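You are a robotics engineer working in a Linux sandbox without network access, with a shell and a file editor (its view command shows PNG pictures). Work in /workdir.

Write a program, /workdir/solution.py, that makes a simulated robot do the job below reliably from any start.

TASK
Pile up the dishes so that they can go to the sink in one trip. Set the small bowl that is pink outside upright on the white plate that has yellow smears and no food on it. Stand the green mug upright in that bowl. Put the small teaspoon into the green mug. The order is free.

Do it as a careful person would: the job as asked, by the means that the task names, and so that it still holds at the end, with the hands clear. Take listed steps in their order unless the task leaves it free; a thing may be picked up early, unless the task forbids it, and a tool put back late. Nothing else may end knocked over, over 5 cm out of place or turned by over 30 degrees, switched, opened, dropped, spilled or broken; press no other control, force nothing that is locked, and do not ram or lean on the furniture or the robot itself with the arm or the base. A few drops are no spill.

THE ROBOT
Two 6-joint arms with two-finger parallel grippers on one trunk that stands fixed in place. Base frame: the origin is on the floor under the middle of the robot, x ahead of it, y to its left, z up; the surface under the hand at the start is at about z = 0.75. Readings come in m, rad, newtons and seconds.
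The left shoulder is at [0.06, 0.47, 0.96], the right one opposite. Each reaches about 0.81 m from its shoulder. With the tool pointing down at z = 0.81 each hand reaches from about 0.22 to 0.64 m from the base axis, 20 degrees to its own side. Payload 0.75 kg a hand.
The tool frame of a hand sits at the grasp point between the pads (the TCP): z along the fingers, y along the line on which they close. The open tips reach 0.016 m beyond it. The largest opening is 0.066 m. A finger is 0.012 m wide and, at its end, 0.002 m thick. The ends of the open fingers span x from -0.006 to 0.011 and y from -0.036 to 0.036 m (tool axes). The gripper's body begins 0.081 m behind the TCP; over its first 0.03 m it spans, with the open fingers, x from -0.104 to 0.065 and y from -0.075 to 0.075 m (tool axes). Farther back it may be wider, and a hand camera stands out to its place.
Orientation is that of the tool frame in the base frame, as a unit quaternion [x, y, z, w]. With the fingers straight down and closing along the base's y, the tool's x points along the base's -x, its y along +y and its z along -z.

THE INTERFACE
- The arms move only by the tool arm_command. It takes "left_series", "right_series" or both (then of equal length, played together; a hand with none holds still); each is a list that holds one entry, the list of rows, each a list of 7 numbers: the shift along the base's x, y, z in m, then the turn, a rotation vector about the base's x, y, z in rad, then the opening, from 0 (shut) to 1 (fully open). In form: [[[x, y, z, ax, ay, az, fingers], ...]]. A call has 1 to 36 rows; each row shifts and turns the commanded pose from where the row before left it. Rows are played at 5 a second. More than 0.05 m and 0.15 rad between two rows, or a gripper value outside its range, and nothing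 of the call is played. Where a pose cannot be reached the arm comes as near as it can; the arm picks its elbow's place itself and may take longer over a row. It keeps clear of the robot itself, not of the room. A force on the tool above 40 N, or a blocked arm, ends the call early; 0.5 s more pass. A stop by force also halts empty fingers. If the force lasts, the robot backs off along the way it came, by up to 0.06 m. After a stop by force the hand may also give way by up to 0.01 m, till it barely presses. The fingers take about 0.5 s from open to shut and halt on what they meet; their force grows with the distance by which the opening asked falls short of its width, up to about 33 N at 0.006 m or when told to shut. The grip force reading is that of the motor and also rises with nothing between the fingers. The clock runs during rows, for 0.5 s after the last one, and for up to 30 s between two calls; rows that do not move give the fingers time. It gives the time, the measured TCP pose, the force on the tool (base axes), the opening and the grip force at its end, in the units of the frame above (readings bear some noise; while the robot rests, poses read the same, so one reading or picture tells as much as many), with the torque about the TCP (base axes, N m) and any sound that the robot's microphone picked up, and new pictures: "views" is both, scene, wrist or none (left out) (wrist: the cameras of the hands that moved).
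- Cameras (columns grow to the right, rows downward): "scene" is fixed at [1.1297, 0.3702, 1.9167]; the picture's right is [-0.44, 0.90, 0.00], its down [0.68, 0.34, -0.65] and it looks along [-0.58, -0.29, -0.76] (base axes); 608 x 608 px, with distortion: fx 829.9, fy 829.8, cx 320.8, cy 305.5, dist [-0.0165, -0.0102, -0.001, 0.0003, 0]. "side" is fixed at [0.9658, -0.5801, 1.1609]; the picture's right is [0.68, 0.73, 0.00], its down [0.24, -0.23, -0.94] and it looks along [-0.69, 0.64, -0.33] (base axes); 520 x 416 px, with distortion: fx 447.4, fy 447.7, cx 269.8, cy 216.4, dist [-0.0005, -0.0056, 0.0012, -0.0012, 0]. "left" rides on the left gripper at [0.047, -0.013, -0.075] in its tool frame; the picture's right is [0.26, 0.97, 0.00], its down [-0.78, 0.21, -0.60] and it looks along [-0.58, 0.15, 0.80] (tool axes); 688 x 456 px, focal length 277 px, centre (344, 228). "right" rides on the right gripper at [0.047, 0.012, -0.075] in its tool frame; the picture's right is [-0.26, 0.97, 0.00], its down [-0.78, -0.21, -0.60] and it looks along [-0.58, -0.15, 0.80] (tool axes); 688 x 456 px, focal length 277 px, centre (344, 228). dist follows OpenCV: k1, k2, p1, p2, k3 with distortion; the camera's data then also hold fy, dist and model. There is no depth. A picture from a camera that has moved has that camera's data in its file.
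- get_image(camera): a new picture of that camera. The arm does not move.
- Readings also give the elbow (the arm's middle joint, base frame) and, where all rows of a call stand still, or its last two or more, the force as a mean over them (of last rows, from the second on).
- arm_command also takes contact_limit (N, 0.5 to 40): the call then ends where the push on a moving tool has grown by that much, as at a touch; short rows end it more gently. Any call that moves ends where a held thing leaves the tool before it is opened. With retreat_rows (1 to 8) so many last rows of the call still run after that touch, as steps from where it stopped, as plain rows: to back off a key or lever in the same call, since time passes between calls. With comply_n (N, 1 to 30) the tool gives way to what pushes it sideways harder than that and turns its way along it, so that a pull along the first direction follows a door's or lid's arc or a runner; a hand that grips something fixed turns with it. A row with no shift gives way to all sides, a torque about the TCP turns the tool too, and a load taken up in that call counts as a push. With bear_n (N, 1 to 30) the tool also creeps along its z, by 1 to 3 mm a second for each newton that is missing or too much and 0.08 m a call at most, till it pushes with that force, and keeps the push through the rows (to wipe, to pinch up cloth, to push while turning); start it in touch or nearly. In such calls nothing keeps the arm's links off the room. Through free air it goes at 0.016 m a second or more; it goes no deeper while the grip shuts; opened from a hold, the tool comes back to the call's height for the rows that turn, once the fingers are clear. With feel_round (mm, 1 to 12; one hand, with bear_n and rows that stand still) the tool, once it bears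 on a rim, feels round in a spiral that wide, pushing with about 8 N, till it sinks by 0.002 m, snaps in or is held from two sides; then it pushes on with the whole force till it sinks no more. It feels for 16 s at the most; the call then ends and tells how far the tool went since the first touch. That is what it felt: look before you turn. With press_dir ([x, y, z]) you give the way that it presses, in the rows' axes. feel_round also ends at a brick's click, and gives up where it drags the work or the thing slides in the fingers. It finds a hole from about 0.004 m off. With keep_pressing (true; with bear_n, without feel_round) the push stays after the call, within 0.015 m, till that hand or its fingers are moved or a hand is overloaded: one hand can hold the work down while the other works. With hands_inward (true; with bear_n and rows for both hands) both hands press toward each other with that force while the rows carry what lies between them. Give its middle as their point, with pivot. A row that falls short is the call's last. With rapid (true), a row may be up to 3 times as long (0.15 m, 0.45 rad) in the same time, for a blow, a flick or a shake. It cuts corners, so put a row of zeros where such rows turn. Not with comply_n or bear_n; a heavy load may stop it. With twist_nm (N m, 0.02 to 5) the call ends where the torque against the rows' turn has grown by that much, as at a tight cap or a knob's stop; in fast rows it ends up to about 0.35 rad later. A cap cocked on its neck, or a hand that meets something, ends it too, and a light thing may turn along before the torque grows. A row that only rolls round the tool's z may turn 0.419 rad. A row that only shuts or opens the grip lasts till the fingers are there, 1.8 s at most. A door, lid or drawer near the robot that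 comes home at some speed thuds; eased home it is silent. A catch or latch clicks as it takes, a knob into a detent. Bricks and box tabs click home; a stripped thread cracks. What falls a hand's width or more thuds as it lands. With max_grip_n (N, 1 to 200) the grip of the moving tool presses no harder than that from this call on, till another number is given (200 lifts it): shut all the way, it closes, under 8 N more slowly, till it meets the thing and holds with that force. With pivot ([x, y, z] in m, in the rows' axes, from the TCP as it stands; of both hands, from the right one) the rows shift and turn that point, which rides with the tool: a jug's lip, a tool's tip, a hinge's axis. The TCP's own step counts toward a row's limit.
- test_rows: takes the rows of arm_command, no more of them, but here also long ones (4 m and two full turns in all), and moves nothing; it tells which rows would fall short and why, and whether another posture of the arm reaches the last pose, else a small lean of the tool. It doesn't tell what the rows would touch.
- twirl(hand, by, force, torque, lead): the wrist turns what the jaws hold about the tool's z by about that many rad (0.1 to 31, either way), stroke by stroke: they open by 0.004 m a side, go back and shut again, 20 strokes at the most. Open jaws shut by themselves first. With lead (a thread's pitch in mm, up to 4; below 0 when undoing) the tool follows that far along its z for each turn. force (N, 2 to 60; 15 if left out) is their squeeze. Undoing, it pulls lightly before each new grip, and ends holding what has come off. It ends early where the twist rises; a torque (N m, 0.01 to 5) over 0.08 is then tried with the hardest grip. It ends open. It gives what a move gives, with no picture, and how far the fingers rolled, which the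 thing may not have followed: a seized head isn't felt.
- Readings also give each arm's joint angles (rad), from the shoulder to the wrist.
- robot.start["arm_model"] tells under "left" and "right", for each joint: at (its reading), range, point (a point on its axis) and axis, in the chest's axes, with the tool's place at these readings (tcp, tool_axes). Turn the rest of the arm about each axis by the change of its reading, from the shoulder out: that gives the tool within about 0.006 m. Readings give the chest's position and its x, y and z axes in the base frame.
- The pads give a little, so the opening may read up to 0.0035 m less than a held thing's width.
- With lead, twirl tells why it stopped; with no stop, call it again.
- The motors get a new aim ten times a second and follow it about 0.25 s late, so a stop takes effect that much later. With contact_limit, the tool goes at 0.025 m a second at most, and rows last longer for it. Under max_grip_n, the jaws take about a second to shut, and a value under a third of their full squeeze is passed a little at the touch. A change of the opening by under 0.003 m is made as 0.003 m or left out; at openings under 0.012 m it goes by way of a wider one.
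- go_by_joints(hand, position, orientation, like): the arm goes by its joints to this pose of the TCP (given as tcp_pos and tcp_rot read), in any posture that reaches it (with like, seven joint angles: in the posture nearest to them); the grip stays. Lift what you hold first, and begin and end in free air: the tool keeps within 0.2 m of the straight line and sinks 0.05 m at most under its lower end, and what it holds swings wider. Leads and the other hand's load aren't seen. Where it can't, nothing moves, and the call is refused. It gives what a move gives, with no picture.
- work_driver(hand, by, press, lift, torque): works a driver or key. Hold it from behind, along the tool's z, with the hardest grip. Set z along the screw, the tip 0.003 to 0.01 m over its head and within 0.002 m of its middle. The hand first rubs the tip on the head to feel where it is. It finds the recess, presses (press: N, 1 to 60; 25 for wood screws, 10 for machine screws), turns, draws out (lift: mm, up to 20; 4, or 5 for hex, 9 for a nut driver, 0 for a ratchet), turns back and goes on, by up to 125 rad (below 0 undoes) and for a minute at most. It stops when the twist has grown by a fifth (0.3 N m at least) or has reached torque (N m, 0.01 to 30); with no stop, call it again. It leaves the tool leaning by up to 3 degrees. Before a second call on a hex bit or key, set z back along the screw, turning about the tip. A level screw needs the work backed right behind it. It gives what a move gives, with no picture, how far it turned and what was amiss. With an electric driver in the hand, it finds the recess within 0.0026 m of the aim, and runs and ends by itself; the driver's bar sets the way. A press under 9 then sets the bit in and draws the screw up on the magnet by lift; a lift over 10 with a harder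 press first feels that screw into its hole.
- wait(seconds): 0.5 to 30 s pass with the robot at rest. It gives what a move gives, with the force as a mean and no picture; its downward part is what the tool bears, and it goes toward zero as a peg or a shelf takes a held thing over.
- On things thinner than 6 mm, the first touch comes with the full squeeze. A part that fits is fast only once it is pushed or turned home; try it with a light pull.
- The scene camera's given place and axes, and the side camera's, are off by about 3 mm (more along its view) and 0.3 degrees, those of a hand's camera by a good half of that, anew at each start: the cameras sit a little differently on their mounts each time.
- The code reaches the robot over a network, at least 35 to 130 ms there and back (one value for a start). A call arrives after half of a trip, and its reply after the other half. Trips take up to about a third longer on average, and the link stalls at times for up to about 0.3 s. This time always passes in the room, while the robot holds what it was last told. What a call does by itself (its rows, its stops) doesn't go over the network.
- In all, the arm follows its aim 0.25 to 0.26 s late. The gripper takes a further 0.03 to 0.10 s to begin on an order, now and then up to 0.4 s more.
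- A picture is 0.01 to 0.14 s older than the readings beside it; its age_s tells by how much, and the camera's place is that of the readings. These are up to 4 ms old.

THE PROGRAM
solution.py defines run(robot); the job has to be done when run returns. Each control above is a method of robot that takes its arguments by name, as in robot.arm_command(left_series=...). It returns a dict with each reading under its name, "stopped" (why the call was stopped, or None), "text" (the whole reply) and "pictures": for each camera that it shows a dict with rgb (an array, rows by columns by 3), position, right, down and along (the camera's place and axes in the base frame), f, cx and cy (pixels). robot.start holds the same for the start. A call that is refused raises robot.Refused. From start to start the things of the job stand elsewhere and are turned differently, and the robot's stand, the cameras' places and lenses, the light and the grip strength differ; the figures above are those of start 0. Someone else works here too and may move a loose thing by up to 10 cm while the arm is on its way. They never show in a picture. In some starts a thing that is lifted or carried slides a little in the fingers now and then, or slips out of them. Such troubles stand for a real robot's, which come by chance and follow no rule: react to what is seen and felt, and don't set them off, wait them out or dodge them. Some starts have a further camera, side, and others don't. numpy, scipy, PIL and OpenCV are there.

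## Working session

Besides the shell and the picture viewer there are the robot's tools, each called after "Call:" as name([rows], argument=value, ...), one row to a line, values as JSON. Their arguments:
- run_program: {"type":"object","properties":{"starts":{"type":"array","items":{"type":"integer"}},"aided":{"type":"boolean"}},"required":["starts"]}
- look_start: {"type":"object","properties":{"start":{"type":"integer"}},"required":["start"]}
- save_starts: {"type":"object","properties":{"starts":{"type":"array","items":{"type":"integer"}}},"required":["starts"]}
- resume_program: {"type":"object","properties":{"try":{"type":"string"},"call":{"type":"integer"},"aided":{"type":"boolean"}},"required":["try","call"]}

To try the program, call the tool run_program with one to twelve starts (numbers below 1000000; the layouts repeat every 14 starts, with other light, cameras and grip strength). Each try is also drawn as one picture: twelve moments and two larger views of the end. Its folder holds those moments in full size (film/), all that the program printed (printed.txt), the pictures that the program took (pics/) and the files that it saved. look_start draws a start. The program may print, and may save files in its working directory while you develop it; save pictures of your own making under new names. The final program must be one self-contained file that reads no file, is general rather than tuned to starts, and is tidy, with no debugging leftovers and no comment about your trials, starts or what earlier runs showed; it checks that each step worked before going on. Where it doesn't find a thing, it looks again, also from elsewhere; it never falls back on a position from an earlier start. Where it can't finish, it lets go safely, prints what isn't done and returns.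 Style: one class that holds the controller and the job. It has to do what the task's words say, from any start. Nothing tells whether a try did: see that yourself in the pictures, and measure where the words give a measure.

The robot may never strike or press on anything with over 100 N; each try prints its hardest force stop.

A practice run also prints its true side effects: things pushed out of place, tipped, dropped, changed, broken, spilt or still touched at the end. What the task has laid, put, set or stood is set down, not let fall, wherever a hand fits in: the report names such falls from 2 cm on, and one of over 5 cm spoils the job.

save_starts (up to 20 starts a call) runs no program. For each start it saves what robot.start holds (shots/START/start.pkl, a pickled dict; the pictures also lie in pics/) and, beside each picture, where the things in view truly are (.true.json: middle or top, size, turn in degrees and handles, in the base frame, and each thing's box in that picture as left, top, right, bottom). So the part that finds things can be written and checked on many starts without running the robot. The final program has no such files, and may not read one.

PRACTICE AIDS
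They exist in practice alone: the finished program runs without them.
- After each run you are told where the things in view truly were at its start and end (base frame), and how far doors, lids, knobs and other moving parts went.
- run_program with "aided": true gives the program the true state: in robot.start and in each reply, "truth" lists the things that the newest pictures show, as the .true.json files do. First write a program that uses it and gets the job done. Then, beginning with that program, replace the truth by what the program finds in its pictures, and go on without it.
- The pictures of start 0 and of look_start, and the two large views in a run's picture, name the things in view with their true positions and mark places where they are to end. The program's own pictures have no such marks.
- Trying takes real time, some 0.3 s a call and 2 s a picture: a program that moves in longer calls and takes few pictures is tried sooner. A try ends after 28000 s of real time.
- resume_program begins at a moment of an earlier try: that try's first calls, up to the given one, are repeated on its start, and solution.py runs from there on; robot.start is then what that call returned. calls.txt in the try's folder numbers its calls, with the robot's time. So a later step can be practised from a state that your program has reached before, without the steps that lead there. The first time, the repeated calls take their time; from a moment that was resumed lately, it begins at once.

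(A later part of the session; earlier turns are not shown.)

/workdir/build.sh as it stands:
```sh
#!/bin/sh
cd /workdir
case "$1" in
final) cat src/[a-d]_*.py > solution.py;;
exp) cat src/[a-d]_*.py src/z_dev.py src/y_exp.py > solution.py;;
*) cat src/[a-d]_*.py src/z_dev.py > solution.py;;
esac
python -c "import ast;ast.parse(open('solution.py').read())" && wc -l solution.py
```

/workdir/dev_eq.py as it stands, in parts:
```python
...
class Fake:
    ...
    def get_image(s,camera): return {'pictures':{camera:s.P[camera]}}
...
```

Call:
run_program(starts=[234,235,236,237,238,239,240,241,242,243,244,245], aided=false)

```text
start 234: the program ran to its end; ended at 198 s after 149 calls; force stops 0; side effects: none; picture: runs/048_start234/film.png
truly, at the start (base frame, m): small bowl middle [0.278, -0.033, 0.781], turned 32.0 degrees; curry plate middle [0.342, -0.304, 0.764], turned 53.0 degrees; mug middle [0.524, -0.231, 0.797], turned -90.0 degrees; teaspoon middle [0.616, -0.245, 0.757], turned 98.0 degrees; tumbler middle [0.53, 0.145, 0.796], turned -90.0 degrees; bread crumb middle [0.61, 0.0, 0.752], turned -90.0 degrees; toothpick holder middle [0.279, -0.511, 0.764], turned -46.0 degrees; bread crumb middle [0.617, 0.011, 0.752], turned 10.0 degrees; holder cap middle [0.255, -0.534, 0.764], turned -49.0 degrees; mug middle [0.665, 0.125, 0.797], turned 110.0 degrees
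truly, at the end (base frame, m): small bowl middle [0.341, -0.296, 0.786], turned 3.0 degrees; curry plate middle [0.342, -0.304, 0.764], turned 53.0 degrees; mug middle [0.344, -0.303, 0.821], turned -73.0 degrees; teaspoon middle [0.315, -0.278, 0.846], turned -23.0 degrees; toothpick holder middle [0.279, -0.511, 0.764], turned -46.0 degrees; holder cap middle [0.255, -0.534, 0.764], turned -49.0 degrees; jug lid middle [0.482, -0.752, 0.97], turned 28.0 degrees; water jug middle [0.46, -0.764, 0.859], turned 28.0 degrees

start 235: the program ran to its end; ended at 214 s after 132 calls; force stops 0; side effects: none; picture: runs/048_start235/film.png
truly, at the start (base frame, m): small bowl middle [0.422, 0.145, 0.781], turned 34.0 degrees; curry plate middle [0.301, -0.099, 0.764], turned 79.0 degrees; mug middle [0.643, 0.088, 0.797], turned -134.0 degrees; teaspoon middle [0.529, -0.125, 0.757], turned 50.0 degrees; toothpick holder middle [0.279, -0.261, 0.764], turned -46.0 degrees; holder cap middle [0.255, -0.284, 0.764], turned -49.0 degrees
truly, at the end (base frame, m): small bowl middle [0.302, -0.1, 0.786], turned 17.0 degrees; curry plate middle [0.301, -0.099, 0.764], turned 79.0 degrees; mug middle [0.294, -0.097, 0.821], turned 157.0 degrees; teaspoon middle [0.318, -0.117, 0.842], turned 126.0 degrees; jug lid middle [0.482, -0.502, 0.97], turned 28.0 degrees; water jug middle [0.46, -0.514, 0.859], turned 28.0 degrees; yoghurt plate middle [0.296, -0.605, 0.764], turned -15.0 degrees; jug lid middle [0.551, -0.67, 0.997], turned 2.0 degrees; holder cap middle [0.255, -0.284, 0.764], turned -49.0 degrees; toothpick holder middle [0.279, -0.261, 0.764], turned -46.0 degrees; water jug middle [0.529, -0.671, 0.869], turned 2.0 degrees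; tumbler middle [0.53, 0.395, 0.796], turned -90.0 degrees
Trouble: the left arm was stopped: stopped in row 10 (left hand): the held thing left the tool; the commanded pose is now the measured one

start 236: the program ran to its end; ended at 175 s after 116 calls; force stops 0; side effects: none; picture: runs/048_start236/film.png
truly, at the start (base frame, m): small bowl middle [0.432, 0.154, 0.781], turned 103.0 degrees; curry plate middle [0.291, -0.086, 0.764], turned -72.0 degrees; mug middle [0.517, -0.064, 0.797], turned -84.0 degrees; teaspoon middle [0.653, -0.121, 0.757], turned -19.0 degrees; toothpick holder middle [0.279, -0.311, 0.764], turned -46.0 degrees; holder cap middle [0.255, -0.334, 0.764], turned -49.0 degrees; tumbler middle [0.53, 0.345, 0.796], turned -90.0 degrees; bread crumb middle [0.61, 0.2, 0.752], turned -90.0 degrees; bread crumb middle [0.617, 0.211, 0.752], turned 10.0 degrees
truly, at the end (base frame, m): small bowl middle [0.289, -0.086, 0.786], turned 52.0 degrees; curry plate middle [0.291, -0.086, 0.764], turned -72.0 degrees; mug middle [0.29, -0.095, 0.821], turned -95.0 degrees; teaspoon middle [0.286, -0.06, 0.842], turned -74.0 degrees; jug lid middle [0.482, -0.552, 0.97], turned 28.0 degrees; water jug middle [0.46, -0.564, 0.859], turned 28.0 degrees; holder cap middle [0.255, -0.334, 0.764], turned -49.0 degrees; toothpick holder middle [0.279, -0.311, 0.764], turned -46.0 degrees; yoghurt plate middle [0.296, -0.655, 0.764], turned -15.0 degrees; jug lid middle [0.551, -0.72, 0.997], turned 2.0 degrees; tumbler middle [0.53, 0.345, 0.796], turned -90.0 degrees

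start 237: the program ran to its end; ended at 315 s after 151 calls; force stops 0; side effects: shelf mug tipped; picture: runs/048_start237/film.png
truly, at the start (base frame, m): small bowl middle [0.342, 0.226, 0.781], turned 90.0 degrees; curry plate middle [0.335, -0.065, 0.764], turned -178.0 degrees; mug middle [0.58, 0.105, 0.797], turned -122.0 degrees; teaspoon middle [0.625, -0.204, 0.757], turned -177.0 degrees; tumbler middle [0.53, 0.345, 0.796], turned -90.0 degrees; toothpick holder middle [0.279, -0.311, 0.764], turned -46.0 degrees; holder cap middle [0.254, -0.334, 0.764], turned -49.0 degrees
truly, at the end (base frame, m): small bowl middle [0.333, -0.067, 0.786], turned 71.0 degrees; curry plate middle [0.335, -0.065, 0.764], turned -178.0 degrees; mug middle [0.428, 0.134, 0.781], turned -91.0 degrees; teaspoon middle [0.625, -0.204, 0.757], turned -177.0 degrees; jug lid middle [0.482, -0.552, 0.97], turned 28.0 degrees; water jug middle [0.46, -0.564, 0.859], turned 28.0 degrees; holder cap middle [0.254, -0.334, 0.764], turned -49.0 degrees; toothpick holder middle [0.279, -0.311, 0.764], turned -46.0 degrees; yoghurt plate middle [0.296, -0.655, 0.764], turned -15.0 degrees; jug lid middle [0.551, -0.72, 0.997], turned 2.0 degrees; tumbler middle [0.53, 0.345, 0.796], turned -90.0 degrees
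Trouble: the left arm was stopped: stopped in row 11 (left hand): the held thing left the tool; the commanded pose is now the measured one
Trouble: the left arm was stopped: stopped in row 10 (left hand): the held thing left the tool; the commanded pose is now the measured one
Trouble: the mug is not where it was
Trouble: the mug is not where it was
Trouble: the mug is not where it was
Trouble: the mug is not where it was
Trouble: the mug is not where it was
Trouble: the mug is not where it was
Trouble: the mug is not where it was
Trouble: the mug is not where it was
Trouble: the mug is not where it was
Not done: the mug was not seen in its place in the bowl.
Not done: the spoon was not seen in its place in the mug.

start 238: the program ran to its end; ended at 345 s after 227 calls; force stops 0; side effects: none; picture: runs/048_start238/film.png
truly, at the start (base frame, m): small bowl middle [0.427, 0.224, 0.781], turned -115.0 degrees; curry plate middle [0.292, -0.047, 0.764], turned 93.0 degrees; mug middle [0.492, 0.008, 0.797], turned -168.0 degrees; teaspoon middle [0.644, -0.107, 0.757], turned -123.0 degrees; toothpick holder middle [0.279, -0.261, 0.764], turned -46.0 degrees; holder cap middle [0.254, -0.284, 0.764], turned -49.0 degrees; tumbler middle [0.53, 0.395, 0.796], turned -90.0 degrees; bread crumb middle [0.61, 0.25, 0.752], turned -90.0 degrees; bread crumb middle [0.617, 0.261, 0.752], turned 10.0 degrees
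truly, at the end (base frame, m): small bowl middle [0.3, -0.053, 0.786], turned -133.0 degrees; curry plate middle [0.292, -0.047, 0.764], turned 93.0 degrees; mug middle [0.292, -0.054, 0.821], turned 170.0 degrees; teaspoon middle [0.285, -0.045, 0.847], turned -13.0 degrees; jug lid middle [0.482, -0.502, 0.97], turned 28.0 degrees; water jug middle [0.46, -0.514, 0.859], turned 28.0 degrees; yoghurt plate middle [0.296, -0.605, 0.764], turned -15.0 degrees; jug lid middle [0.551, -0.67, 0.997], turned 2.0 degrees; holder cap middle [0.254, -0.284, 0.764], turned -49.0 degrees; toothpick holder middle [0.279, -0.261, 0.764], turned -46.0 degrees; tumbler middle [0.53, 0.395, 0.796], turned -90.0 degrees; water jug middle [0.529, -0.671, 0.869], turned 2.0 degrees
Trouble: the right arm was stopped: stopped in row 11 (right hand): the held thing left the tool; the commanded pose is now the measured one
Trouble: the spoon does not stay in its place

start 239: the program ran to its end; ended at 228 s after 153 calls; force stops 0; side effects: none; picture: runs/048_start239/film.png
truly, at the start (base frame, m): small bowl middle [0.316, 0.138, 0.781], turned -136.0 degrees; curry plate middle [0.348, -0.159, 0.764], turned -64.0 degrees; mug middle [0.606, -0.073, 0.797], turned -130.0 degrees; teaspoon middle [0.613, -0.237, 0.757], turned -27.0 degrees; toothpick holder middle [0.279, -0.361, 0.764], turned -46.0 degrees; holder cap middle [0.255, -0.384, 0.764], turned -49.0 degrees; tumbler middle [0.53, 0.295, 0.796], turned -90.0 degrees; bread crumb middle [0.61, 0.15, 0.752], turned -90.0 degrees; bread crumb middle [0.617, 0.161, 0.752], turned 10.0 degrees; jug lid middle [0.482, -0.602, 0.97], turned 28.0 degrees; mug middle [0.665, 0.275, 0.797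], turned 110.0 degrees
truly, at the end (base frame, m): small bowl middle [0.354, -0.154, 0.786], turned -122.0 degrees; curry plate middle [0.348, -0.159, 0.764], turned -64.0 degrees; mug middle [0.358, -0.161, 0.821], turned -63.0 degrees; teaspoon middle [0.335, -0.141, 0.841], turned -43.0 degrees; jug lid middle [0.482, -0.602, 0.97], turned 28.0 degrees; holder cap middle [0.255, -0.384, 0.764], turned -49.0 degrees; toothpick holder middle [0.279, -0.361, 0.764], turned -46.0 degrees; water jug middle [0.46, -0.614, 0.859], turned 28.0 degrees; yoghurt plate middle [0.296, -0.705, 0.764], turned -15.0 degrees; jug lid middle [0.551, -0.77, 0.997], turned 2.0 degrees

start 240: the program ran to its end; ended at 217 s after 146 calls; force stops 0; side effects: none; picture: runs/048_start240/film.png
truly, at the start (base frame, m): small bowl middle [0.35, 0.037, 0.781], turned 40.0 degrees; curry plate middle [0.296, -0.202, 0.764], turned 100.0 degrees; mug middle [0.467, 0.056, 0.797], turned 87.0 degrees; teaspoon middle [0.617, -0.111, 0.757], turned -156.0 degrees; toothpick holder middle [0.229, -0.361, 0.764], turned -46.0 degrees; holder cap middle [0.205, -0.384, 0.764], turned -49.0 degrees; tumbler middle [0.48, 0.295, 0.796], turned -90.0 degrees; bread crumb middle [0.56, 0.15, 0.752], turned -90.0 degrees
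truly, at the end (base frame, m): small bowl middle [0.297, -0.196, 0.786], turned 55.0 degrees; curry plate middle [0.296, -0.202, 0.764], turned 100.0 degrees; mug middle [0.298, -0.186, 0.821], turned 91.0 degrees; teaspoon middle [0.31, -0.213, 0.84], turned 118.0 degrees; jug lid middle [0.432, -0.602, 0.97], turned 28.0 degrees; water jug middle [0.41, -0.614, 0.859], turned 28.0 degrees; holder cap middle [0.205, -0.384, 0.764], turned -49.0 degrees; toothpick holder middle [0.229, -0.361, 0.764], turned -46.0 degrees; jug lid middle [0.501, -0.77, 0.997], turned 2.0 degrees; yoghurt plate middle [0.246, -0.705, 0.764], turned -15.0 degrees; tumbler middle [0.48, 0.295, 0.796], turned -90.0 degrees

start 241: the program ran to its end; ended at 394 s after 278 calls; force stops 0; side effects: plate near was pushed out of place; picture: runs/048_start241/film.png
truly, at the start (base frame, m): small bowl middle [0.277, 0.179, 0.781], turned -153.0 degrees; curry plate middle [0.366, -0.136, 0.764], turned 12.0 degrees; mug middle [0.504, 0.168, 0.797], turned 166.0 degrees; teaspoon middle [0.636, -0.207, 0.757], turned -174.0 degrees; toothpick holder middle [0.279, -0.311, 0.764], turned -46.0 degrees; holder cap middle [0.255, -0.334, 0.764], turned -49.0 degrees; tumbler middle [0.53, 0.345, 0.796], turned -90.0 degrees
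truly, at the end (base frame, m): small bowl middle [0.399, -0.246, 0.786], turned -120.0 degrees; curry plate middle [0.389, -0.249, 0.764], turned -1.0 degrees; mug middle [0.395, -0.238, 0.821], turned 111.0 degrees; teaspoon middle [0.384, -0.256, 0.839], turned -44.0 degrees; jug lid middle [0.482, -0.552, 0.97], turned 28.0 degrees; water jug middle [0.46, -0.564, 0.859], turned 28.0 degrees; holder cap middle [0.255, -0.334, 0.764], turned -49.0 degrees; toothpick holder middle [0.279, -0.311, 0.764], turned -46.0 degrees; yoghurt plate middle [0.296, -0.655, 0.764], turned -15.0 degrees; jug lid middle [0.551, -0.72, 0.997], turned 2.0 degrees; tumbler middle [0.53, 0.345, 0.796], turned -90.0 degrees
Trouble: the bowl cannot be carried to its place

start 242: the program ran to its end; ended at 255 s after 173 calls; force stops 0; side effects: none; picture: runs/048_start242/film.png
truly, at the start (base frame, m): small bowl middle [0.412, 0.218, 0.781], turned 51.0 degrees; curry plate middle [0.35, -0.026, 0.764], turned 2.0 degrees; mug middle [0.589, 0.112, 0.797], turned -91.0 degrees; teaspoon middle [0.541, -0.087, 0.757], turned -175.0 degrees; toothpick holder middle [0.279, -0.261, 0.764], turned -46.0 degrees; holder cap middle [0.254, -0.284, 0.764], turned -49.0 degrees
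truly, at the end (base frame, m): small bowl middle [0.35, -0.028, 0.786], turned -37.0 degrees; curry plate middle [0.35, -0.026, 0.764], turned 2.0 degrees; mug middle [0.348, -0.036, 0.821], turned -114.0 degrees; teaspoon middle [0.361, -0.002, 0.845], turned -92.0 degrees; jug lid middle [0.482, -0.502, 0.97], turned 28.0 degrees; water jug middle [0.46, -0.514, 0.859], turned 28.0 degrees; yoghurt plate middle [0.296, -0.605, 0.764], turned -15.0 degrees; jug lid middle [0.551, -0.67, 0.997], turned 2.0 degrees; holder cap middle [0.254, -0.284, 0.764], turned -49.0 degrees; toothpick holder middle [0.279, -0.261, 0.764], turned -46.0 degrees; tumbler middle [0.53, 0.395, 0.796], turned -90.0 degrees; water jug middle [0.529, -0.671, 0.869], turned 2.0 degrees
Trouble: the left arm was stopped: stopped in row 9 (left hand): the held thing left the tool; the commanded pose is now the measured one

start 243: the program ran to its end; ended at 213 s after 140 calls; force stops 0; side effects: none; picture: runs/048_start243/film.png
truly, at the start (base frame, m): small bowl middle [0.389, 0.251, 0.781], turned 11.0 degrees; curry plate middle [0.382, -0.108, 0.764], turned -100.0 degrees; mug middle [0.454, 0.084, 0.797], turned -3.0 degrees; teaspoon middle [0.619, -0.108, 0.757], turned 7.0 degrees; tumbler middle [0.53, 0.345, 0.796], turned -90.0 degrees; toothpick holder middle [0.279, -0.311, 0.764], turned -46.0 degrees; holder cap middle [0.255, -0.334, 0.764], turned -49.0 degrees; bread crumb middle [0.61, 0.2, 0.752], turned -90.0 degrees; bread crumb middle [0.617, 0.211, 0.752], turned 10.0 degrees; mug middle [0.665, 0.325, 0.797], turned 110.0 degrees
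truly, at the end (base frame, m): small bowl middle [0.394, -0.108, 0.786], turned 91.0 degrees; curry plate middle [0.382, -0.108, 0.764], turned -100.0 degrees; mug middle [0.404, -0.107, 0.821], turned -1.0 degrees; teaspoon middle [0.367, -0.094, 0.846], turned -12.0 degrees; jug lid middle [0.482, -0.552, 0.97], turned 28.0 degrees; water jug middle [0.46, -0.564, 0.859], turned 28.0 degrees; holder cap middle [0.255, -0.334, 0.764], turned -49.0 degrees; toothpick holder middle [0.279, -0.311, 0.764], turned -46.0 degrees; yoghurt plate middle [0.296, -0.655, 0.764], turned -15.0 degrees; jug lid middle [0.551, -0.72, 0.997], turned 2.0 degrees; tumbler middle [0.53, 0.345, 0.796], turned -90.0 degrees; water jug middle [0.529, -0.721, 0.869], turned 2.0 degrees
Trouble: the right arm was stopped: stopped in row 10 (right hand): the held thing left the tool; the commanded pose is now the measured one

start 244: the program ran to its end; ended at 230 s after 156 calls; force stops 0; side effects: none; picture: runs/048_start244/film.png
truly, at the start (base frame, m): small bowl middle [0.33, 0.241, 0.781], turned 34.0 degrees; curry plate middle [0.288, -0.006, 0.764], turned -61.0 degrees; mug middle [0.659, 0.148, 0.797], turned 59.0 degrees; teaspoon middle [0.577, -0.072, 0.757], turned -107.0 degrees; toothpick holder middle [0.279, -0.211, 0.764], turned -46.0 degrees; holder cap middle [0.254, -0.234, 0.764], turned -49.0 degrees; tumbler middle [0.53, 0.445, 0.796], turned -90.0 degrees; mug middle [0.665, 0.425, 0.797], turned 110.0 degrees; jug lid middle [0.482, -0.452, 0.97], turned 28.0 degrees
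truly, at the end (base frame, m): small bowl middle [0.284, -0.013, 0.786], turned 16.0 degrees; curry plate middle [0.285, -0.01, 0.764], turned -62.0 degrees; mug middle [0.284, -0.022, 0.821], turned -77.0 degrees; teaspoon middle [0.285, 0.015, 0.844], turned -142.0 degrees; jug lid middle [0.482, -0.452, 0.97], turned 28.0 degrees; water jug middle [0.46, -0.464, 0.859], turned 28.0 degrees; jug lid middle [0.551, -0.62, 0.997], turned 2.0 degrees; yoghurt plate middle [0.296, -0.555, 0.764], turned -15.0 degrees; water jug middle [0.529, -0.621, 0.869], turned 2.0 degrees; holder cap middle [0.254, -0.234, 0.764], turned -49.0 degrees; tumbler middle [0.53, 0.445, 0.796], turned -90.0 degrees; toothpick holder middle [0.279, -0.211, 0.764], turned -46.0 degrees

start 245: the program ran to its end; ended at 182 s after 119 calls; force stops 0; side effects: none; picture: runs/048_start245/film.png
truly, at the start (base frame, m): small bowl middle [0.257, 0.155, 0.781], turned 169.0 degrees; curry plate middle [0.286, -0.118, 0.764], turned -103.0 degrees; mug middle [0.519, 0.141, 0.797], turned 76.0 degrees; teaspoon middle [0.576, -0.16, 0.757], turned -47.0 degrees; tumbler middle [0.53, 0.345, 0.796], turned -90.0 degrees; toothpick holder middle [0.279, -0.311, 0.764], turned -46.0 degrees; holder cap middle [0.254, -0.334, 0.764], turned -49.0 degrees; mug middle [0.665, 0.325, 0.797], turned 110.0 degrees
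truly, at the end (base frame, m): small bowl middle [0.284, -0.121, 0.786], turned 158.0 degrees; curry plate middle [0.286, -0.118, 0.764], turned -103.0 degrees; mug middle [0.29, -0.115, 0.821], turned 53.0 degrees; teaspoon middle [0.279, -0.145, 0.842], turned 99.0 degrees; jug lid middle [0.482, -0.552, 0.97], turned 28.0 degrees; water jug middle [0.46, -0.564, 0.859], turned 28.0 degrees; holder cap middle [0.254, -0.334, 0.764], turned -49.0 degrees; toothpick holder middle [0.279, -0.311, 0.764], turned -46.0 degrees; yoghurt plate middle [0.296, -0.655, 0.764], turned -15.0 degrees; jug lid middle [0.551, -0.72, 0.997], turned 2.0 degrees; tumbler middle [0.53, 0.345, 0.796], turned -90.0 degrees
```

View /workdir/runs/048_start241/film.png

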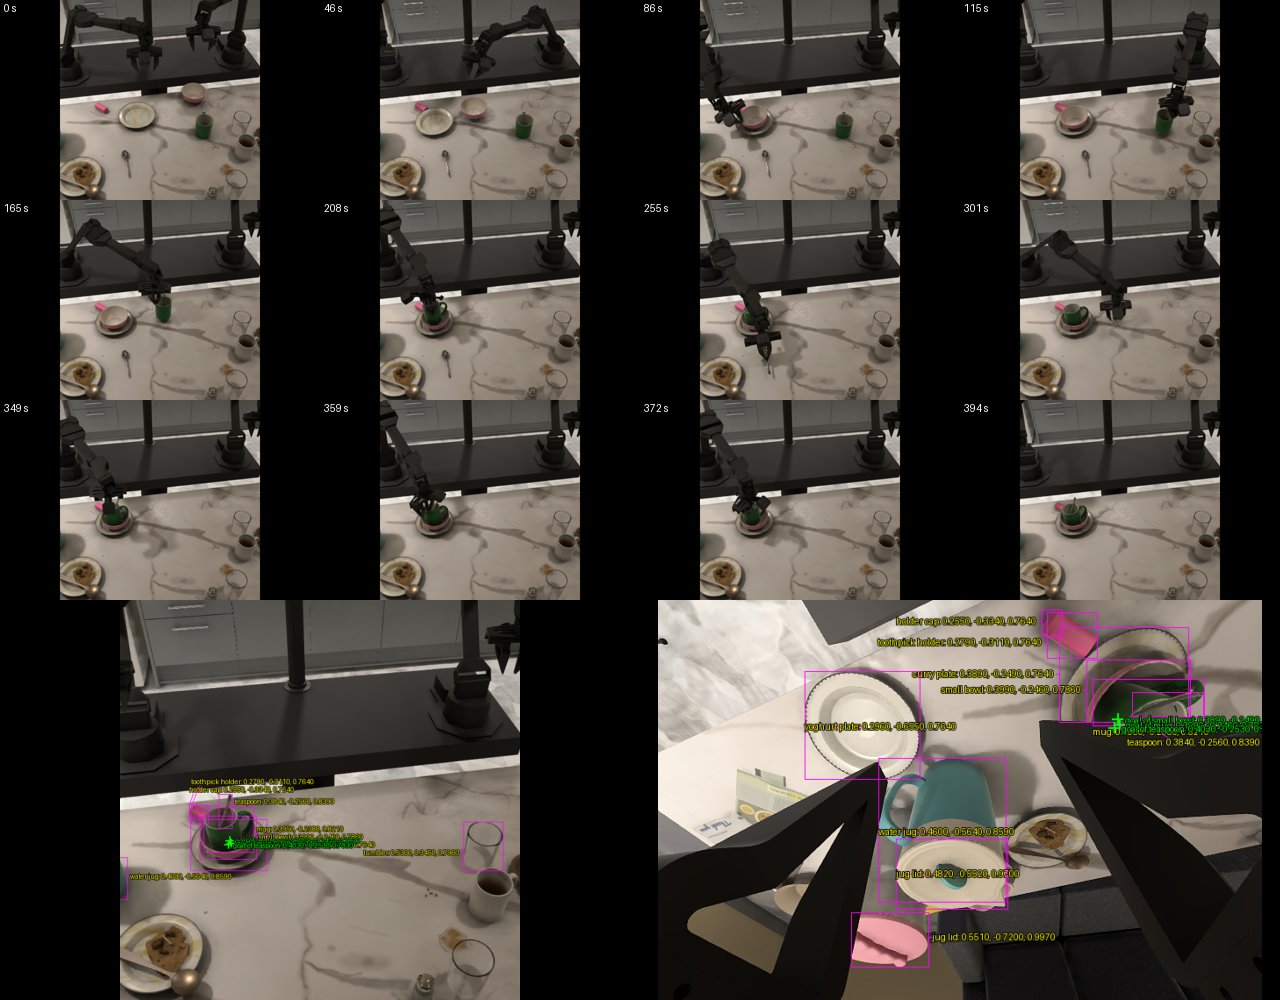

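View /workdir/runs/048_start237/film.png

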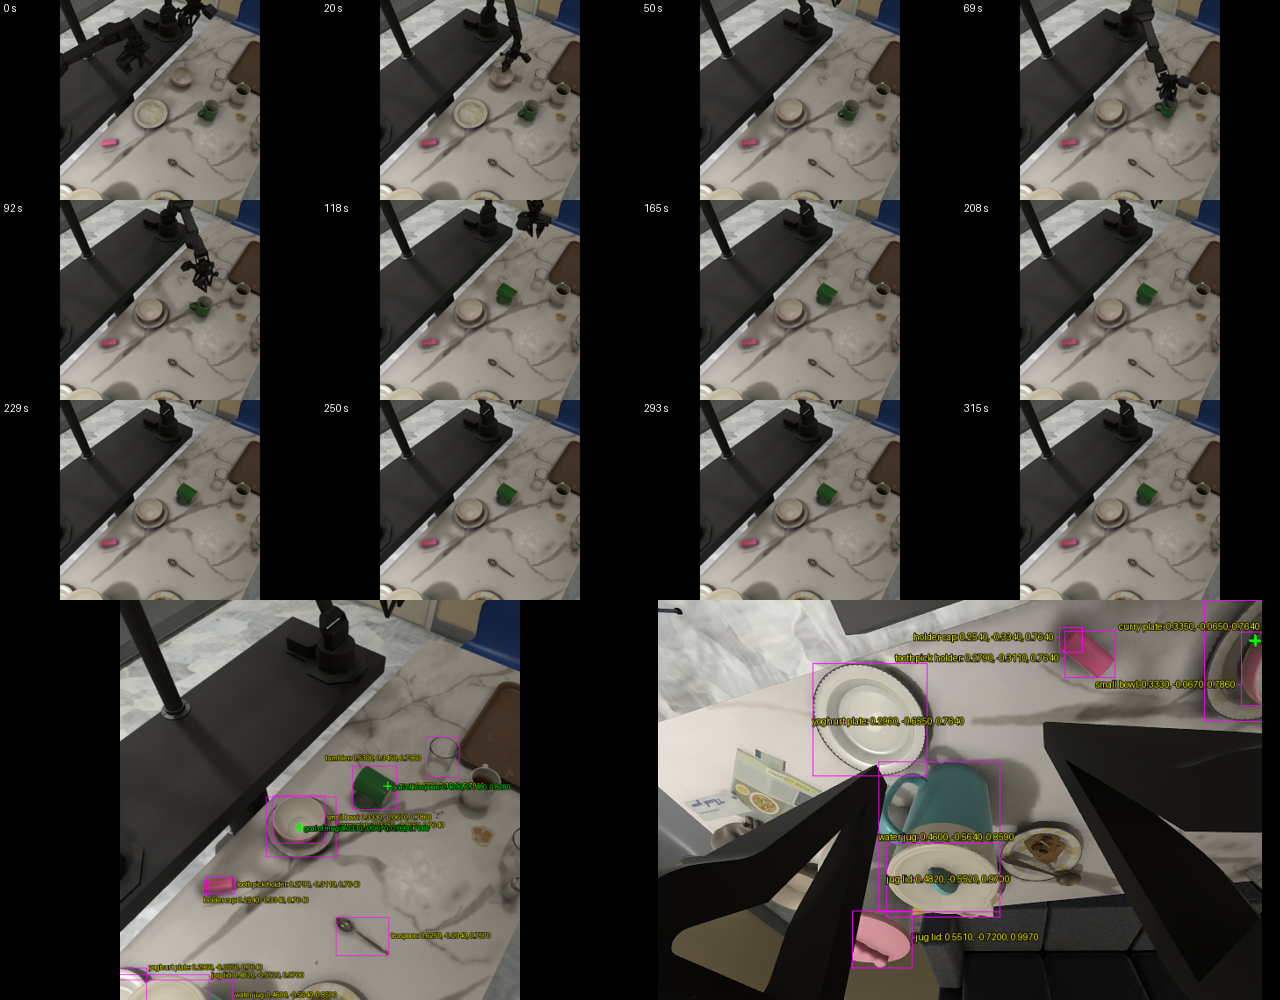

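```bash
cd /workdir; ls runs/048_start241 runs/048_start241/pics | head -90 | tr '\n' ' '; head -120 runs/048_start241/calls.txt | tr '\n' ';'; cat runs/048_start241/pics/001_scene.json
```

```text
runs/048_start241: calls.txt film film.png pics printed.txt solution.py  runs/048_start241/pics: 000_left.json 000_left.png 000_right.json 000_right.png 000_scene.json 000_scene.png 000_side.json 000_side.png 004_scene.json 004_scene.png 007_scene.json 007_scene.png 008_left.json 008_left.png 010_scene.json 010_scene.png 011_left.json 011_left.png 014_scene.json 014_scene.png 015_left.json 015_left.png 018_scene.json 018_scene.png 019_left.json 019_left.png 023_scene.json 023_scene.png 024_left.json 024_left.png 028_scene.json 028_scene.png 029_left.json 029_left.png 037_scene.json 037_scene.png 040_scene.json 040_scene.png 041_right.json 041_right.png 043_scene.json 043_scene.png 044_right.json 044_right.png 047_scene.json 047_scene.png 048_right.json 048_right.png 053_scene.json 053_scene.png 054_right.json 054_right.png 058_scene.json 058_scene.png 059_right.json 059_right.png 061_scene.json 061_scene.png 062_right.json 062_right.png 073_scene.json 073_scene.png 076_scene.json 076_scene.png 077_left.json 077_left.png 079_scene.json 079_scene.png 080_left.json 080_left.png 086_scene.json 086_scene.png 087_left.json 087_left.png 091_scene.json 091_scene.png 092_left.json 092_left.png 098_scene.json 098_scene.png 099_left.json 1 3.2 s arm_command;2 7.4 s arm_command;3 7.5 s get_image;4 12.8 s arm_command;5 12.9 s get_image;6 13.0 s get_image;7 15.5 s arm_command;8 15.6 s get_image;9 15.7 s get_image;10 17.4 s arm_command;11 19.4 s arm_command;12 19.4 s get_image;13 19.6 s get_image;14 21.9 s arm_command;15 23.5 s arm_command;16 23.6 s get_image;17 23.7 s get_image;18 28.6 s arm_command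;19 33.0 s arm_command;20 33.1 s get_image;21 33.2 s get_image;22 34.7 s arm_command;23 38.9 s arm_command;24 39.0 s get_image;25 39.1 s get_image;26 42.9 s arm_command;27 43.9 s arm_command;28 46.3 s arm_command;29 48.9 s arm_command;30 54.3 s arm_command;31 54.4 s get_image;32 60.1 s arm_command;33 60.2 s get_image;34 60.3 s get_image;35 62.7 s arm_command;36 62.8 s get_image;37 62.9 s get_image;38 64.6 s arm_command;39 66.8 s arm_command;40 66.9 s get_image;41 67.0 s get_image;42 69.4 s arm_command;43 71.0 s arm_command;44 72.2 s arm_command;45 72.2 s get_image;46 72.3 s get_image;47 77.0 s arm_command;48 78.0 s arm_command;49 78.1 s get_image;50 78.2 s get_image;51 80.2 s arm_command;52 80.3 s get_image;53 80.4 s get_image;54 82.3 s arm_command;55 83.3 s arm_command;56 84.3 s arm_command;57 85.3 s arm_command;58 86.3 s arm_command;59 88.3 s arm_command;60 90.5 s arm_command;61 94.5 s arm_command;62 94.6 s get_image;63 100.3 s arm_command;64 100.4 s get_image;65 100.7 s get_image;66 103.1 s arm_command;67 103.2 s get_image;68 103.3 s get_image;69 105.0 s arm_command;70 107.2 s arm_command;71 108.2 s arm_command;72 109.2 s arm_command;73 109.3 s get_image;74 109.4 s get_image;75 111.7 s arm_command;76 113.3 s arm_command;77 114.5 s arm_command;78 114.5 s get_image;79 114.7 s get_image;80 119.3 s arm_command;81 120.3 s arm_command;82 121.3 s arm_command;83 122.3 s arm_command;84 122.4 s get_image;85 122.5 s get_image;86 124.1 s arm_command;87 125.1 s arm_command;88 125.2 s get_image;89 125.3 s get_image;90 127.0 s arm_command;91 127.1 s get_image;92 127.2 s get_image;93 129.1 s arm_command;94 130.1 s arm_command;95 131.1 s arm_command;96 132.1 s arm_command;97 133.1 s arm_command;98 134.1 s arm_command;99 135.2 s arm_command;100 136.0 s arm_command;101 138.0 s arm_command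;102 140.2 s arm_command;103 145.5 s arm_command;104 145.6 s get_image;105 153.6 s arm_command;106 153.7 s get_image;107 153.8 s get_image;108 155.7 s arm_command;109 155.7 s get_image;110 155.8 s get_image;111 157.5 s arm_command;112 159.6 s arm_command;113 159.6 s get_image;114 159.8 s get_image;115 162.0 s arm_command;116 163.6 s arm_command;117 164.9 s arm_command;118 165.0 s get_image;119 165.1 s get_image;120 170.3 s arm_command;cat: runs/048_start241/pics/001_scene.json: No such file or directory
```

```bash
cd /workdir && python - <<'E'
import cv2,numpy as np
d='runs/048_start241/pics/'
ims=[]
for a,b in (('014_scene','015_left'),('018_scene','019_left'),('023_scene','024_left'),('028_scene','029_left'),('037_scene',None)):
    s=cv2.imread(d+a+'.png')[150:450,100:500]; w=cv2.resize(cv2.imread(d+b+'.png'),(452,300)) if b else np.zeros((300,452,3),np.uint8)
    im=np.hstack([s,w]); cv2.putText(im,a,(4,18),0,0.6,(0,255,255),2); ims.append(im)
ims.append(np.zeros_like(ims[0]))
cv2.imwrite('viz/a.png',np.clip(np.vstack([np.hstack(ims[i:i+2]) for i in (0,2,4)])*1.3,0,255).astype(np.uint8))
E
cat runs/048_start241/pics/028_scene.json; ls runs/048_start241/film
```

```text
{"position": [1.3378, -0.1669, 1.7534], "right": [0.1742, 0.9847, 0.0], "down": [0.6639, -0.1174, -0.7385], "along": [-0.7272, 0.1286, -0.6742], "f": 829.9, "cx": 320.8, "cy": 305.5, "fy": 829.8, "dist": [-0.0165, -0.0102, -0.001, 0.0003, 0], "model": "radial", "age_s": 0.087}00_0s.png
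01_46s.png
02_86s.png
03_115s.png
04_165s.png
05_208s.png
06_255s.png
07_301s.png
08_349s.png
09_359s.png
10_372s.png
11_394s.png
```

View /workdir/viz/a.png

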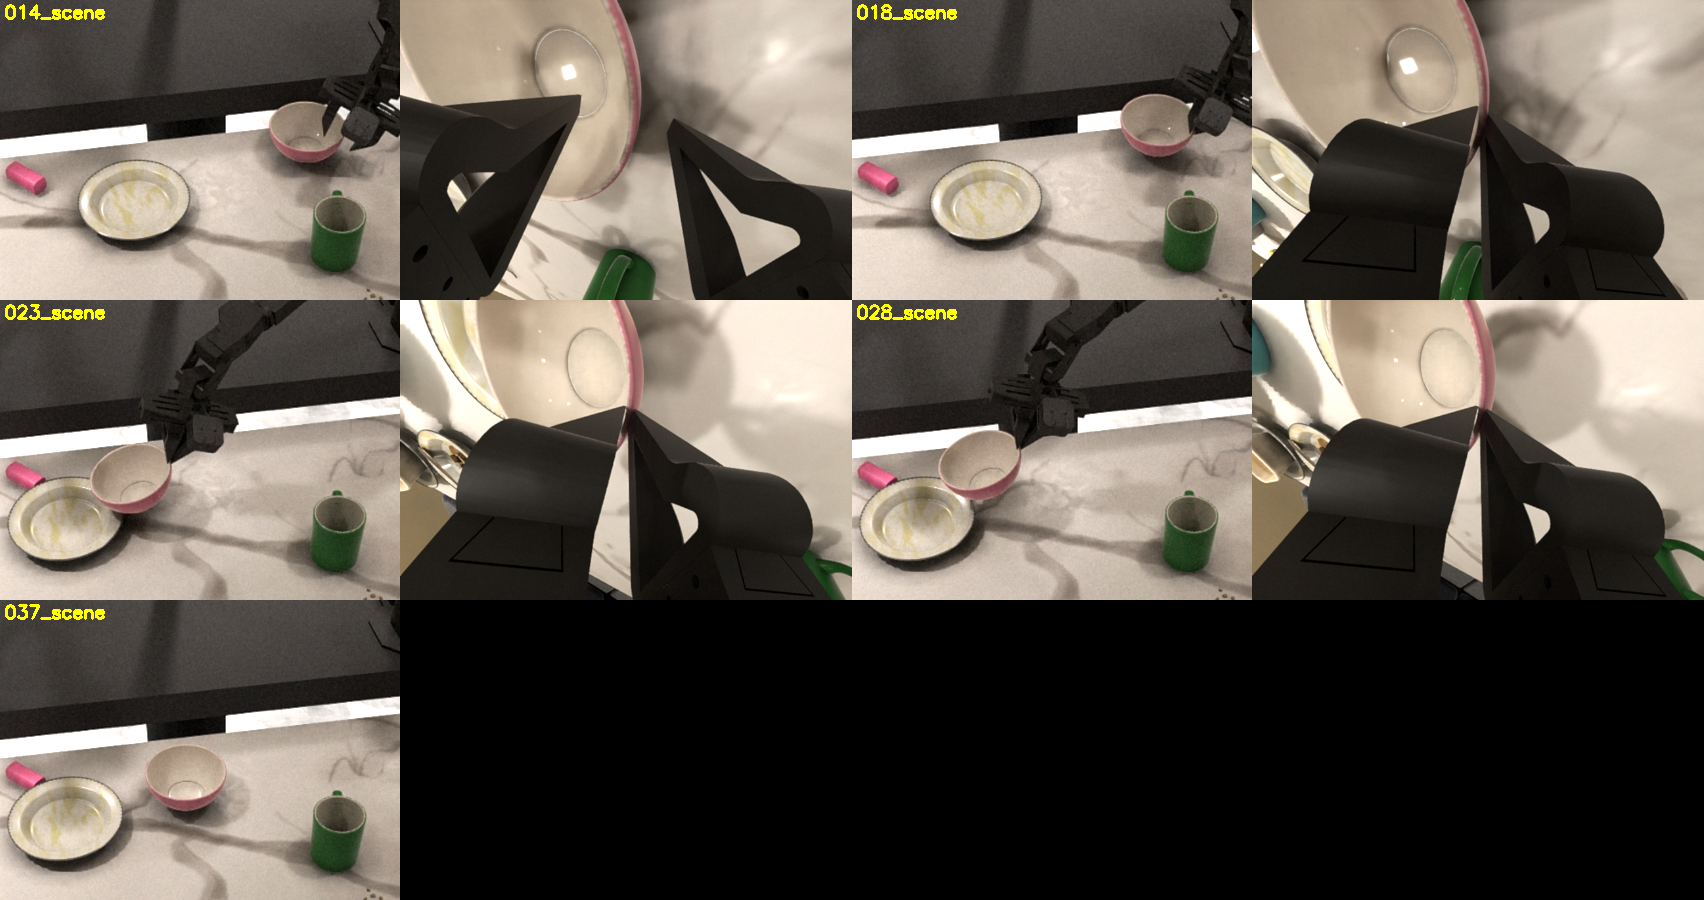

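```bash
cd /workdir && for f in 015 019 024 029; do cut -c1-160 runs/048_start241/pics/${f}_left.json; echo; done; cp solution.py bak/solution_048.py; ./build.sh
```

```text
{"position": [0.2724, 0.2644, 0.8787], "right": [0.1479, 0.9308, -0.3341], "down": [0.8827, 0.0281, 0.4689], "along": [0.446, -0.3643, -0.8176], "f": 277.0, "cx

{"position": [0.2695, 0.2662, 0.898], "right": [0.1442, 0.9355, -0.3226], "down": [0.8896, 0.0201, 0.4562], "along": [0.4333, -0.3529, -0.8294], "f": 277.0, "cx

{"position": [0.3201, -0.0606, 0.9383], "right": [-0.3426, 0.8775, -0.3355], "down": [0.7323, 0.4732, 0.4898], "along": [0.5886, -0.0779, -0.8047], "f": 277.0, 

{"position": [0.3182, -0.0633, 0.9677], "right": [-0.3446, 0.8749, -0.3403], "down": [0.7289, 0.4779, 0.4902], "along": [0.5915, -0.0792, -0.8024], "f": 277.0, 

1767 solution.py
```

Call:
run_program(starts=[241,237], aided=true)

```text
start 241: the program ran to its end; ended at 314 s after 188 calls; force stops 0; side effects: none; picture: runs/049_start241/film.png
truly, at the start (base frame, m): small bowl middle [0.277, 0.179, 0.781], turned -153.0 degrees; curry plate middle [0.366, -0.136, 0.764], turned 12.0 degrees; mug middle [0.504, 0.168, 0.797], turned 166.0 degrees; teaspoon middle [0.636, -0.207, 0.757], turned -174.0 degrees; toothpick holder middle [0.279, -0.311, 0.764], turned -46.0 degrees; holder cap middle [0.255, -0.334, 0.764], turned -49.0 degrees; tumbler middle [0.53, 0.345, 0.796], turned -90.0 degrees
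truly, at the end (base frame, m): small bowl middle [0.367, -0.142, 0.786], turned -119.0 degrees; curry plate middle [0.366, -0.136, 0.764], turned 12.0 degrees; mug middle [0.367, -0.133, 0.821], turned 79.0 degrees; teaspoon middle [0.361, -0.175, 0.847], turned 149.0 degrees; jug lid middle [0.482, -0.552, 0.97], turned 28.0 degrees; water jug middle [0.46, -0.564, 0.859], turned 28.0 degrees; holder cap middle [0.255, -0.334, 0.764], turned -49.0 degrees; toothpick holder middle [0.279, -0.311, 0.764], turned -46.0 degrees; yoghurt plate middle [0.296, -0.655, 0.764], turned -15.0 degrees; jug lid middle [0.551, -0.72, 0.997], turned 2.0 degrees; tumbler middle [0.53, 0.345, 0.796], turned -90.0 degrees
                                                                                                                                                                                                                                                                                                                                                                                                                                                                                                                                                                                                                                                                                                                                                                                                                                                                                                                                                                                                                                                                                                                                                                                                                                                                                                                                                                                                                                                                                                                                                                                                                                                                                                                                                 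                                                                                                                                                                                                                                                                                                                                                                                                                                                                                                                                                                                                                                                                                                                                                                         
TILTS {'b': 0, 'p': 0, 'm': 6, 's': 98}
END calls 188 clock 313.8 cpu 32

start 237: the program ran to its end; ended at 265 s after 174 calls; force stops 0; side effects: none; picture: runs/049_start237/film.png
truly, at the start (base frame, m): small bowl middle [0.342, 0.226, 0.781], turned 90.0 degrees; curry plate middle [0.335, -0.065, 0.764], turned -178.0 degrees; mug middle [0.58, 0.105, 0.797], turned -122.0 degrees; teaspoon middle [0.625, -0.204, 0.757], turned -177.0 degrees; tumbler middle [0.53, 0.345, 0.796], turned -90.0 degrees; toothpick holder middle [0.279, -0.311, 0.764], turned -46.0 degrees; holder cap middle [0.254, -0.334, 0.764], turned -49.0 degrees
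truly, at the end (base frame, m): small bowl middle [0.335, -0.068, 0.786], turned 74.0 degrees; curry plate middle [0.335, -0.065, 0.764], turned -178.0 degrees; mug middle [0.327, -0.067, 0.821], turned 175.0 degrees; teaspoon middle [0.364, -0.068, 0.846], turned -173.0 degrees; jug lid middle [0.482, -0.552, 0.97], turned 28.0 degrees; water jug middle [0.46, -0.564, 0.859], turned 28.0 degrees; holder cap middle [0.254, -0.334, 0.764], turned -49.0 degrees; toothpick holder middle [0.279, -0.311, 0.764], turned -46.0 degrees; yoghurt plate middle [0.296, -0.655, 0.764], turned -15.0 degrees; jug lid middle [0.551, -0.72, 0.997], turned 2.0 degrees; tumbler middle [0.53, 0.345, 0.796], turned -90.0 degrees
                                                                                                                                                                                                                                                                                                                                                                                                                                                                                                                                                                                                                                                                                                                                                                                                                                                                                                                                                                                                                                                                                                                                                                                                                                                                                                                                                                                                                                                                                                                                                                                                                                                                                                                                               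                                                                                                                                                                                                                                                                                                                                                                                                                                                                                                                                                                                                                                                                                                                                                                           
TILTS {'b': 0, 'p': 0, 'm': 6, 's': 70}
END calls 174 clock 265.3 cpu 23
```

```bash
cd /workdir && cat > solution.py <<'E'
import numpy as np
def run(robot):
    s=robot.start
    print({k:v for k,v in s.items() if k not in('pictures','truth','arm_model','text')}); print(s.get('text','')[:300])
    r=robot.get_image(camera='scene'); T=r['truth']; T=T['things'] if isinstance(T,dict) else T
    for t in T:
        if t['name'] in('curry plate','small bowl'): print(t)
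E
```

```text
(no output)
```

Call:
resume_program(try="048_start241", call=15, aided=true)

```text
start 241: the program ran to its end; ended at 24 s after 1 calls; force stops 0; side effects: small bowl is still touched; picture: runs/050_start241/film.png
truly, at the start (base frame, m): small bowl middle [0.277, 0.179, 0.781], turned -153.0 degrees; curry plate middle [0.366, -0.136, 0.764], turned 12.0 degrees; mug middle [0.504, 0.168, 0.797], turned 166.0 degrees; teaspoon middle [0.636, -0.207, 0.757], turned -174.0 degrees; toothpick holder middle [0.279, -0.311, 0.764], turned -46.0 degrees; holder cap middle [0.255, -0.334, 0.764], turned -49.0 degrees; tumbler middle [0.53, 0.345, 0.796], turned -90.0 degrees
truly, at the end (base frame, m): small bowl middle [0.271, 0.178, 0.792], turned -151.0 degrees; curry plate middle [0.366, -0.136, 0.764], turned 12.0 degrees; mug middle [0.504, 0.168, 0.797], turned 166.0 degrees; teaspoon middle [0.636, -0.207, 0.757], turned -174.0 degrees; tumbler middle [0.53, 0.345, 0.796], turned -90.0 degrees; jug lid middle [0.482, -0.552, 0.97], turned 28.0 degrees; water jug middle [0.46, -0.564, 0.859], turned 28.0 degrees; holder cap middle [0.255, -0.334, 0.764], turned -49.0 degrees; toothpick holder middle [0.279, -0.311, 0.764], turned -46.0 degrees; mug middle [0.665, 0.325, 0.797], turned 110.0 degrees; yoghurt plate middle [0.296, -0.655, 0.764], turned -15.0 degrees; jug lid middle [0.551, -0.72, 0.997], turned 2.0 degrees
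{'stopped': None, 'clock': 23.5, 'left_tcp_pos': [0.3037, 0.234, 0.8207], 'left_tcp_rot': [0.213, 0.961, -0.166, -0.059], 'left_contact_force': [-0.1, 0.7, -7.7], 'left_wrist_torque': [0.0, -0.48, 0.23], 'left_finger_gap': 0.0032, 'left_finger_force': 32.9, 'left_joint angles': [0.562, 0.26, 0.0, 2.166, 0.517, 0.782, -0.255], 'left_elbow': [0.1739, 0.3981, 1.235], 'right_tcp_pos': [0.2491, -0.4689, 1.095], 'right_tcp_rot': [0.0, 1.0, 0.002, -0.003], 'right_contact_force': [4.7, 0.4, 0.7], 'right_wrist_torque': [0.0, -0.15, -0.02], 'right_finger_gap': 0.0659, 'right_finger_force': 0.1, 'right_joint angles': [0.002, -0.548, 0.0, 1.958, 0.003, 1.737, 0.003], 'right_elbow': [-0.046, -0.4702, 1.2471], "left joints allow a turn about the tool's z of": [2.793, -3.316], 'chest position': [-0.0, -0.0, 0.96], 'chest axes': [[1.0, 0.0, 0.0], [0.0, 1.0, 0.0], [0.0, 0.0, 1.0]]}
clock: 23.5
left_tcp_pos: [0.3037, 0.234, 0.8207]
left_tcp_rot: [0.213, 0.961, -0.166, -0.059]
left_contact_force: [-0.1, 0.7, -7.7]
left_wrist_torque: [0.0, -0.48, 0.23]
left_finger_gap: 0.0032
left_finger_force: 32.9
left_joint angles: [0.562, 0.26, 0.0, 2.166, 0.517, 0.782, -0.255]
left_elbow: [0
{'name': 'small bowl', 'centre': [0.271, 0.178, 0.792], 'size': [0.135, 0.133, 0.062], 'yaw': -151.0, 'tilt': 2, 'foot_top_z': [0.758, 0.825]}
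{'name': 'curry plate', 'centre': [0.366, -0.136, 0.764], 'size': [0.185, 0.185, 0.028], 'yaw': 12.0, 'tilt': 0, 'foot_top_z': [0.75, 0.778]}
```

Call:
resume_program(try="048_start241", call=18, aided=true)

```text
start 241: the program ran to its end; ended at 29 s after 1 calls; force stops 0; side effects: small bowl is still touched; picture: runs/051_start241/film.png
truly, at the start (base frame, m): small bowl middle [0.277, 0.179, 0.781], turned -153.0 degrees; curry plate middle [0.366, -0.136, 0.764], turned 12.0 degrees; mug middle [0.504, 0.168, 0.797], turned 166.0 degrees; teaspoon middle [0.636, -0.207, 0.757], turned -174.0 degrees; toothpick holder middle [0.279, -0.311, 0.764], turned -46.0 degrees; holder cap middle [0.255, -0.334, 0.764], turned -49.0 degrees; tumbler middle [0.53, 0.345, 0.796], turned -90.0 degrees
truly, at the end (base frame, m): small bowl middle [0.309, 0.052, 0.805], turned -139.0 degrees; curry plate middle [0.366, -0.136, 0.764], turned 12.0 degrees; mug middle [0.504, 0.168, 0.797], turned 166.0 degrees; teaspoon middle [0.636, -0.207, 0.757], turned -174.0 degrees; jug lid middle [0.482, -0.552, 0.97], turned 28.0 degrees; tumbler middle [0.53, 0.345, 0.796], turned -90.0 degrees; water jug middle [0.46, -0.564, 0.859], turned 28.0 degrees; holder cap middle [0.255, -0.334, 0.764], turned -49.0 degrees; toothpick holder middle [0.279, -0.311, 0.764], turned -46.0 degrees; yoghurt plate middle [0.296, -0.655, 0.764], turned -15.0 degrees; mug middle [0.665, 0.325, 0.797], turned 110.0 degrees; jug lid middle [0.551, -0.72, 0.997], turned 2.0 degrees
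{'stopped': None, 'clock': 28.6, 'left_tcp_pos': [0.3297, 0.1156, 0.8387], 'left_tcp_rot': [0.11, 0.978, -0.172, -0.028], 'left_contact_force': [-10.6, 11.1, -0.9], 'left_wrist_torque': [-0.08, -0.35, 0.21], 'left_finger_gap': 0.0029, 'left_finger_force': 32.9, 'left_joint angles': [0.785, 0.403, 0.0, 1.836, 0.443, 0.775, 0.26], 'left_elbow': [0.1819, 0.3481, 1.213], 'right_tcp_pos': [0.2488, -0.469, 1.0951], 'right_tcp_rot': [0.0, 1.0, 0.002, -0.003], 'right_contact_force': [3.9, 0.4, 0.3], 'right_wrist_torque': [0.0, -0.12, -0.02], 'right_finger_gap': 0.0659, 'right_finger_force': 0.1, 'right_joint angles': [0.002, -0.55, 0.0, 1.96, 0.003, 1.737, 0.003], 'right_elbow': [-0.046, -0.4702, 1.2471], "left joints allow a turn about the tool's z of": [3.316, -2.793], 'chest position': [-0.0, -0.0, 0.96], 'chest axes': [[1.0, 0.0, 0.0], [0.0, 1.0, 0.0], [0.0, 0.0, 1.0]]}
clock: 28.6
left_tcp_pos: [0.3297, 0.1156, 0.8387]
left_tcp_rot: [0.11, 0.978, -0.172, -0.028]
left_contact_force: [-10.6, 11.1, -0.9]
left_wrist_torque: [-0.08, -0.35, 0.21]
left_finger_gap: 0.0029
left_finger_force: 32.9
left_joint angles: [0.785, 0.403, 0.0, 1.836, 0.443, 0.775, 0.26]
left_elbow:
{'name': 'small bowl', 'centre': [0.309, 0.052, 0.805], 'size': [0.135, 0.133, 0.062], 'yaw': -139.0, 'tilt': 2, 'foot_top_z': [0.771, 0.839]}
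{'name': 'curry plate', 'centre': [0.366, -0.136, 0.764], 'size': [0.185, 0.185, 0.028], 'yaw': 12.0, 'tilt': 0, 'foot_top_z': [0.75, 0.778]}
```

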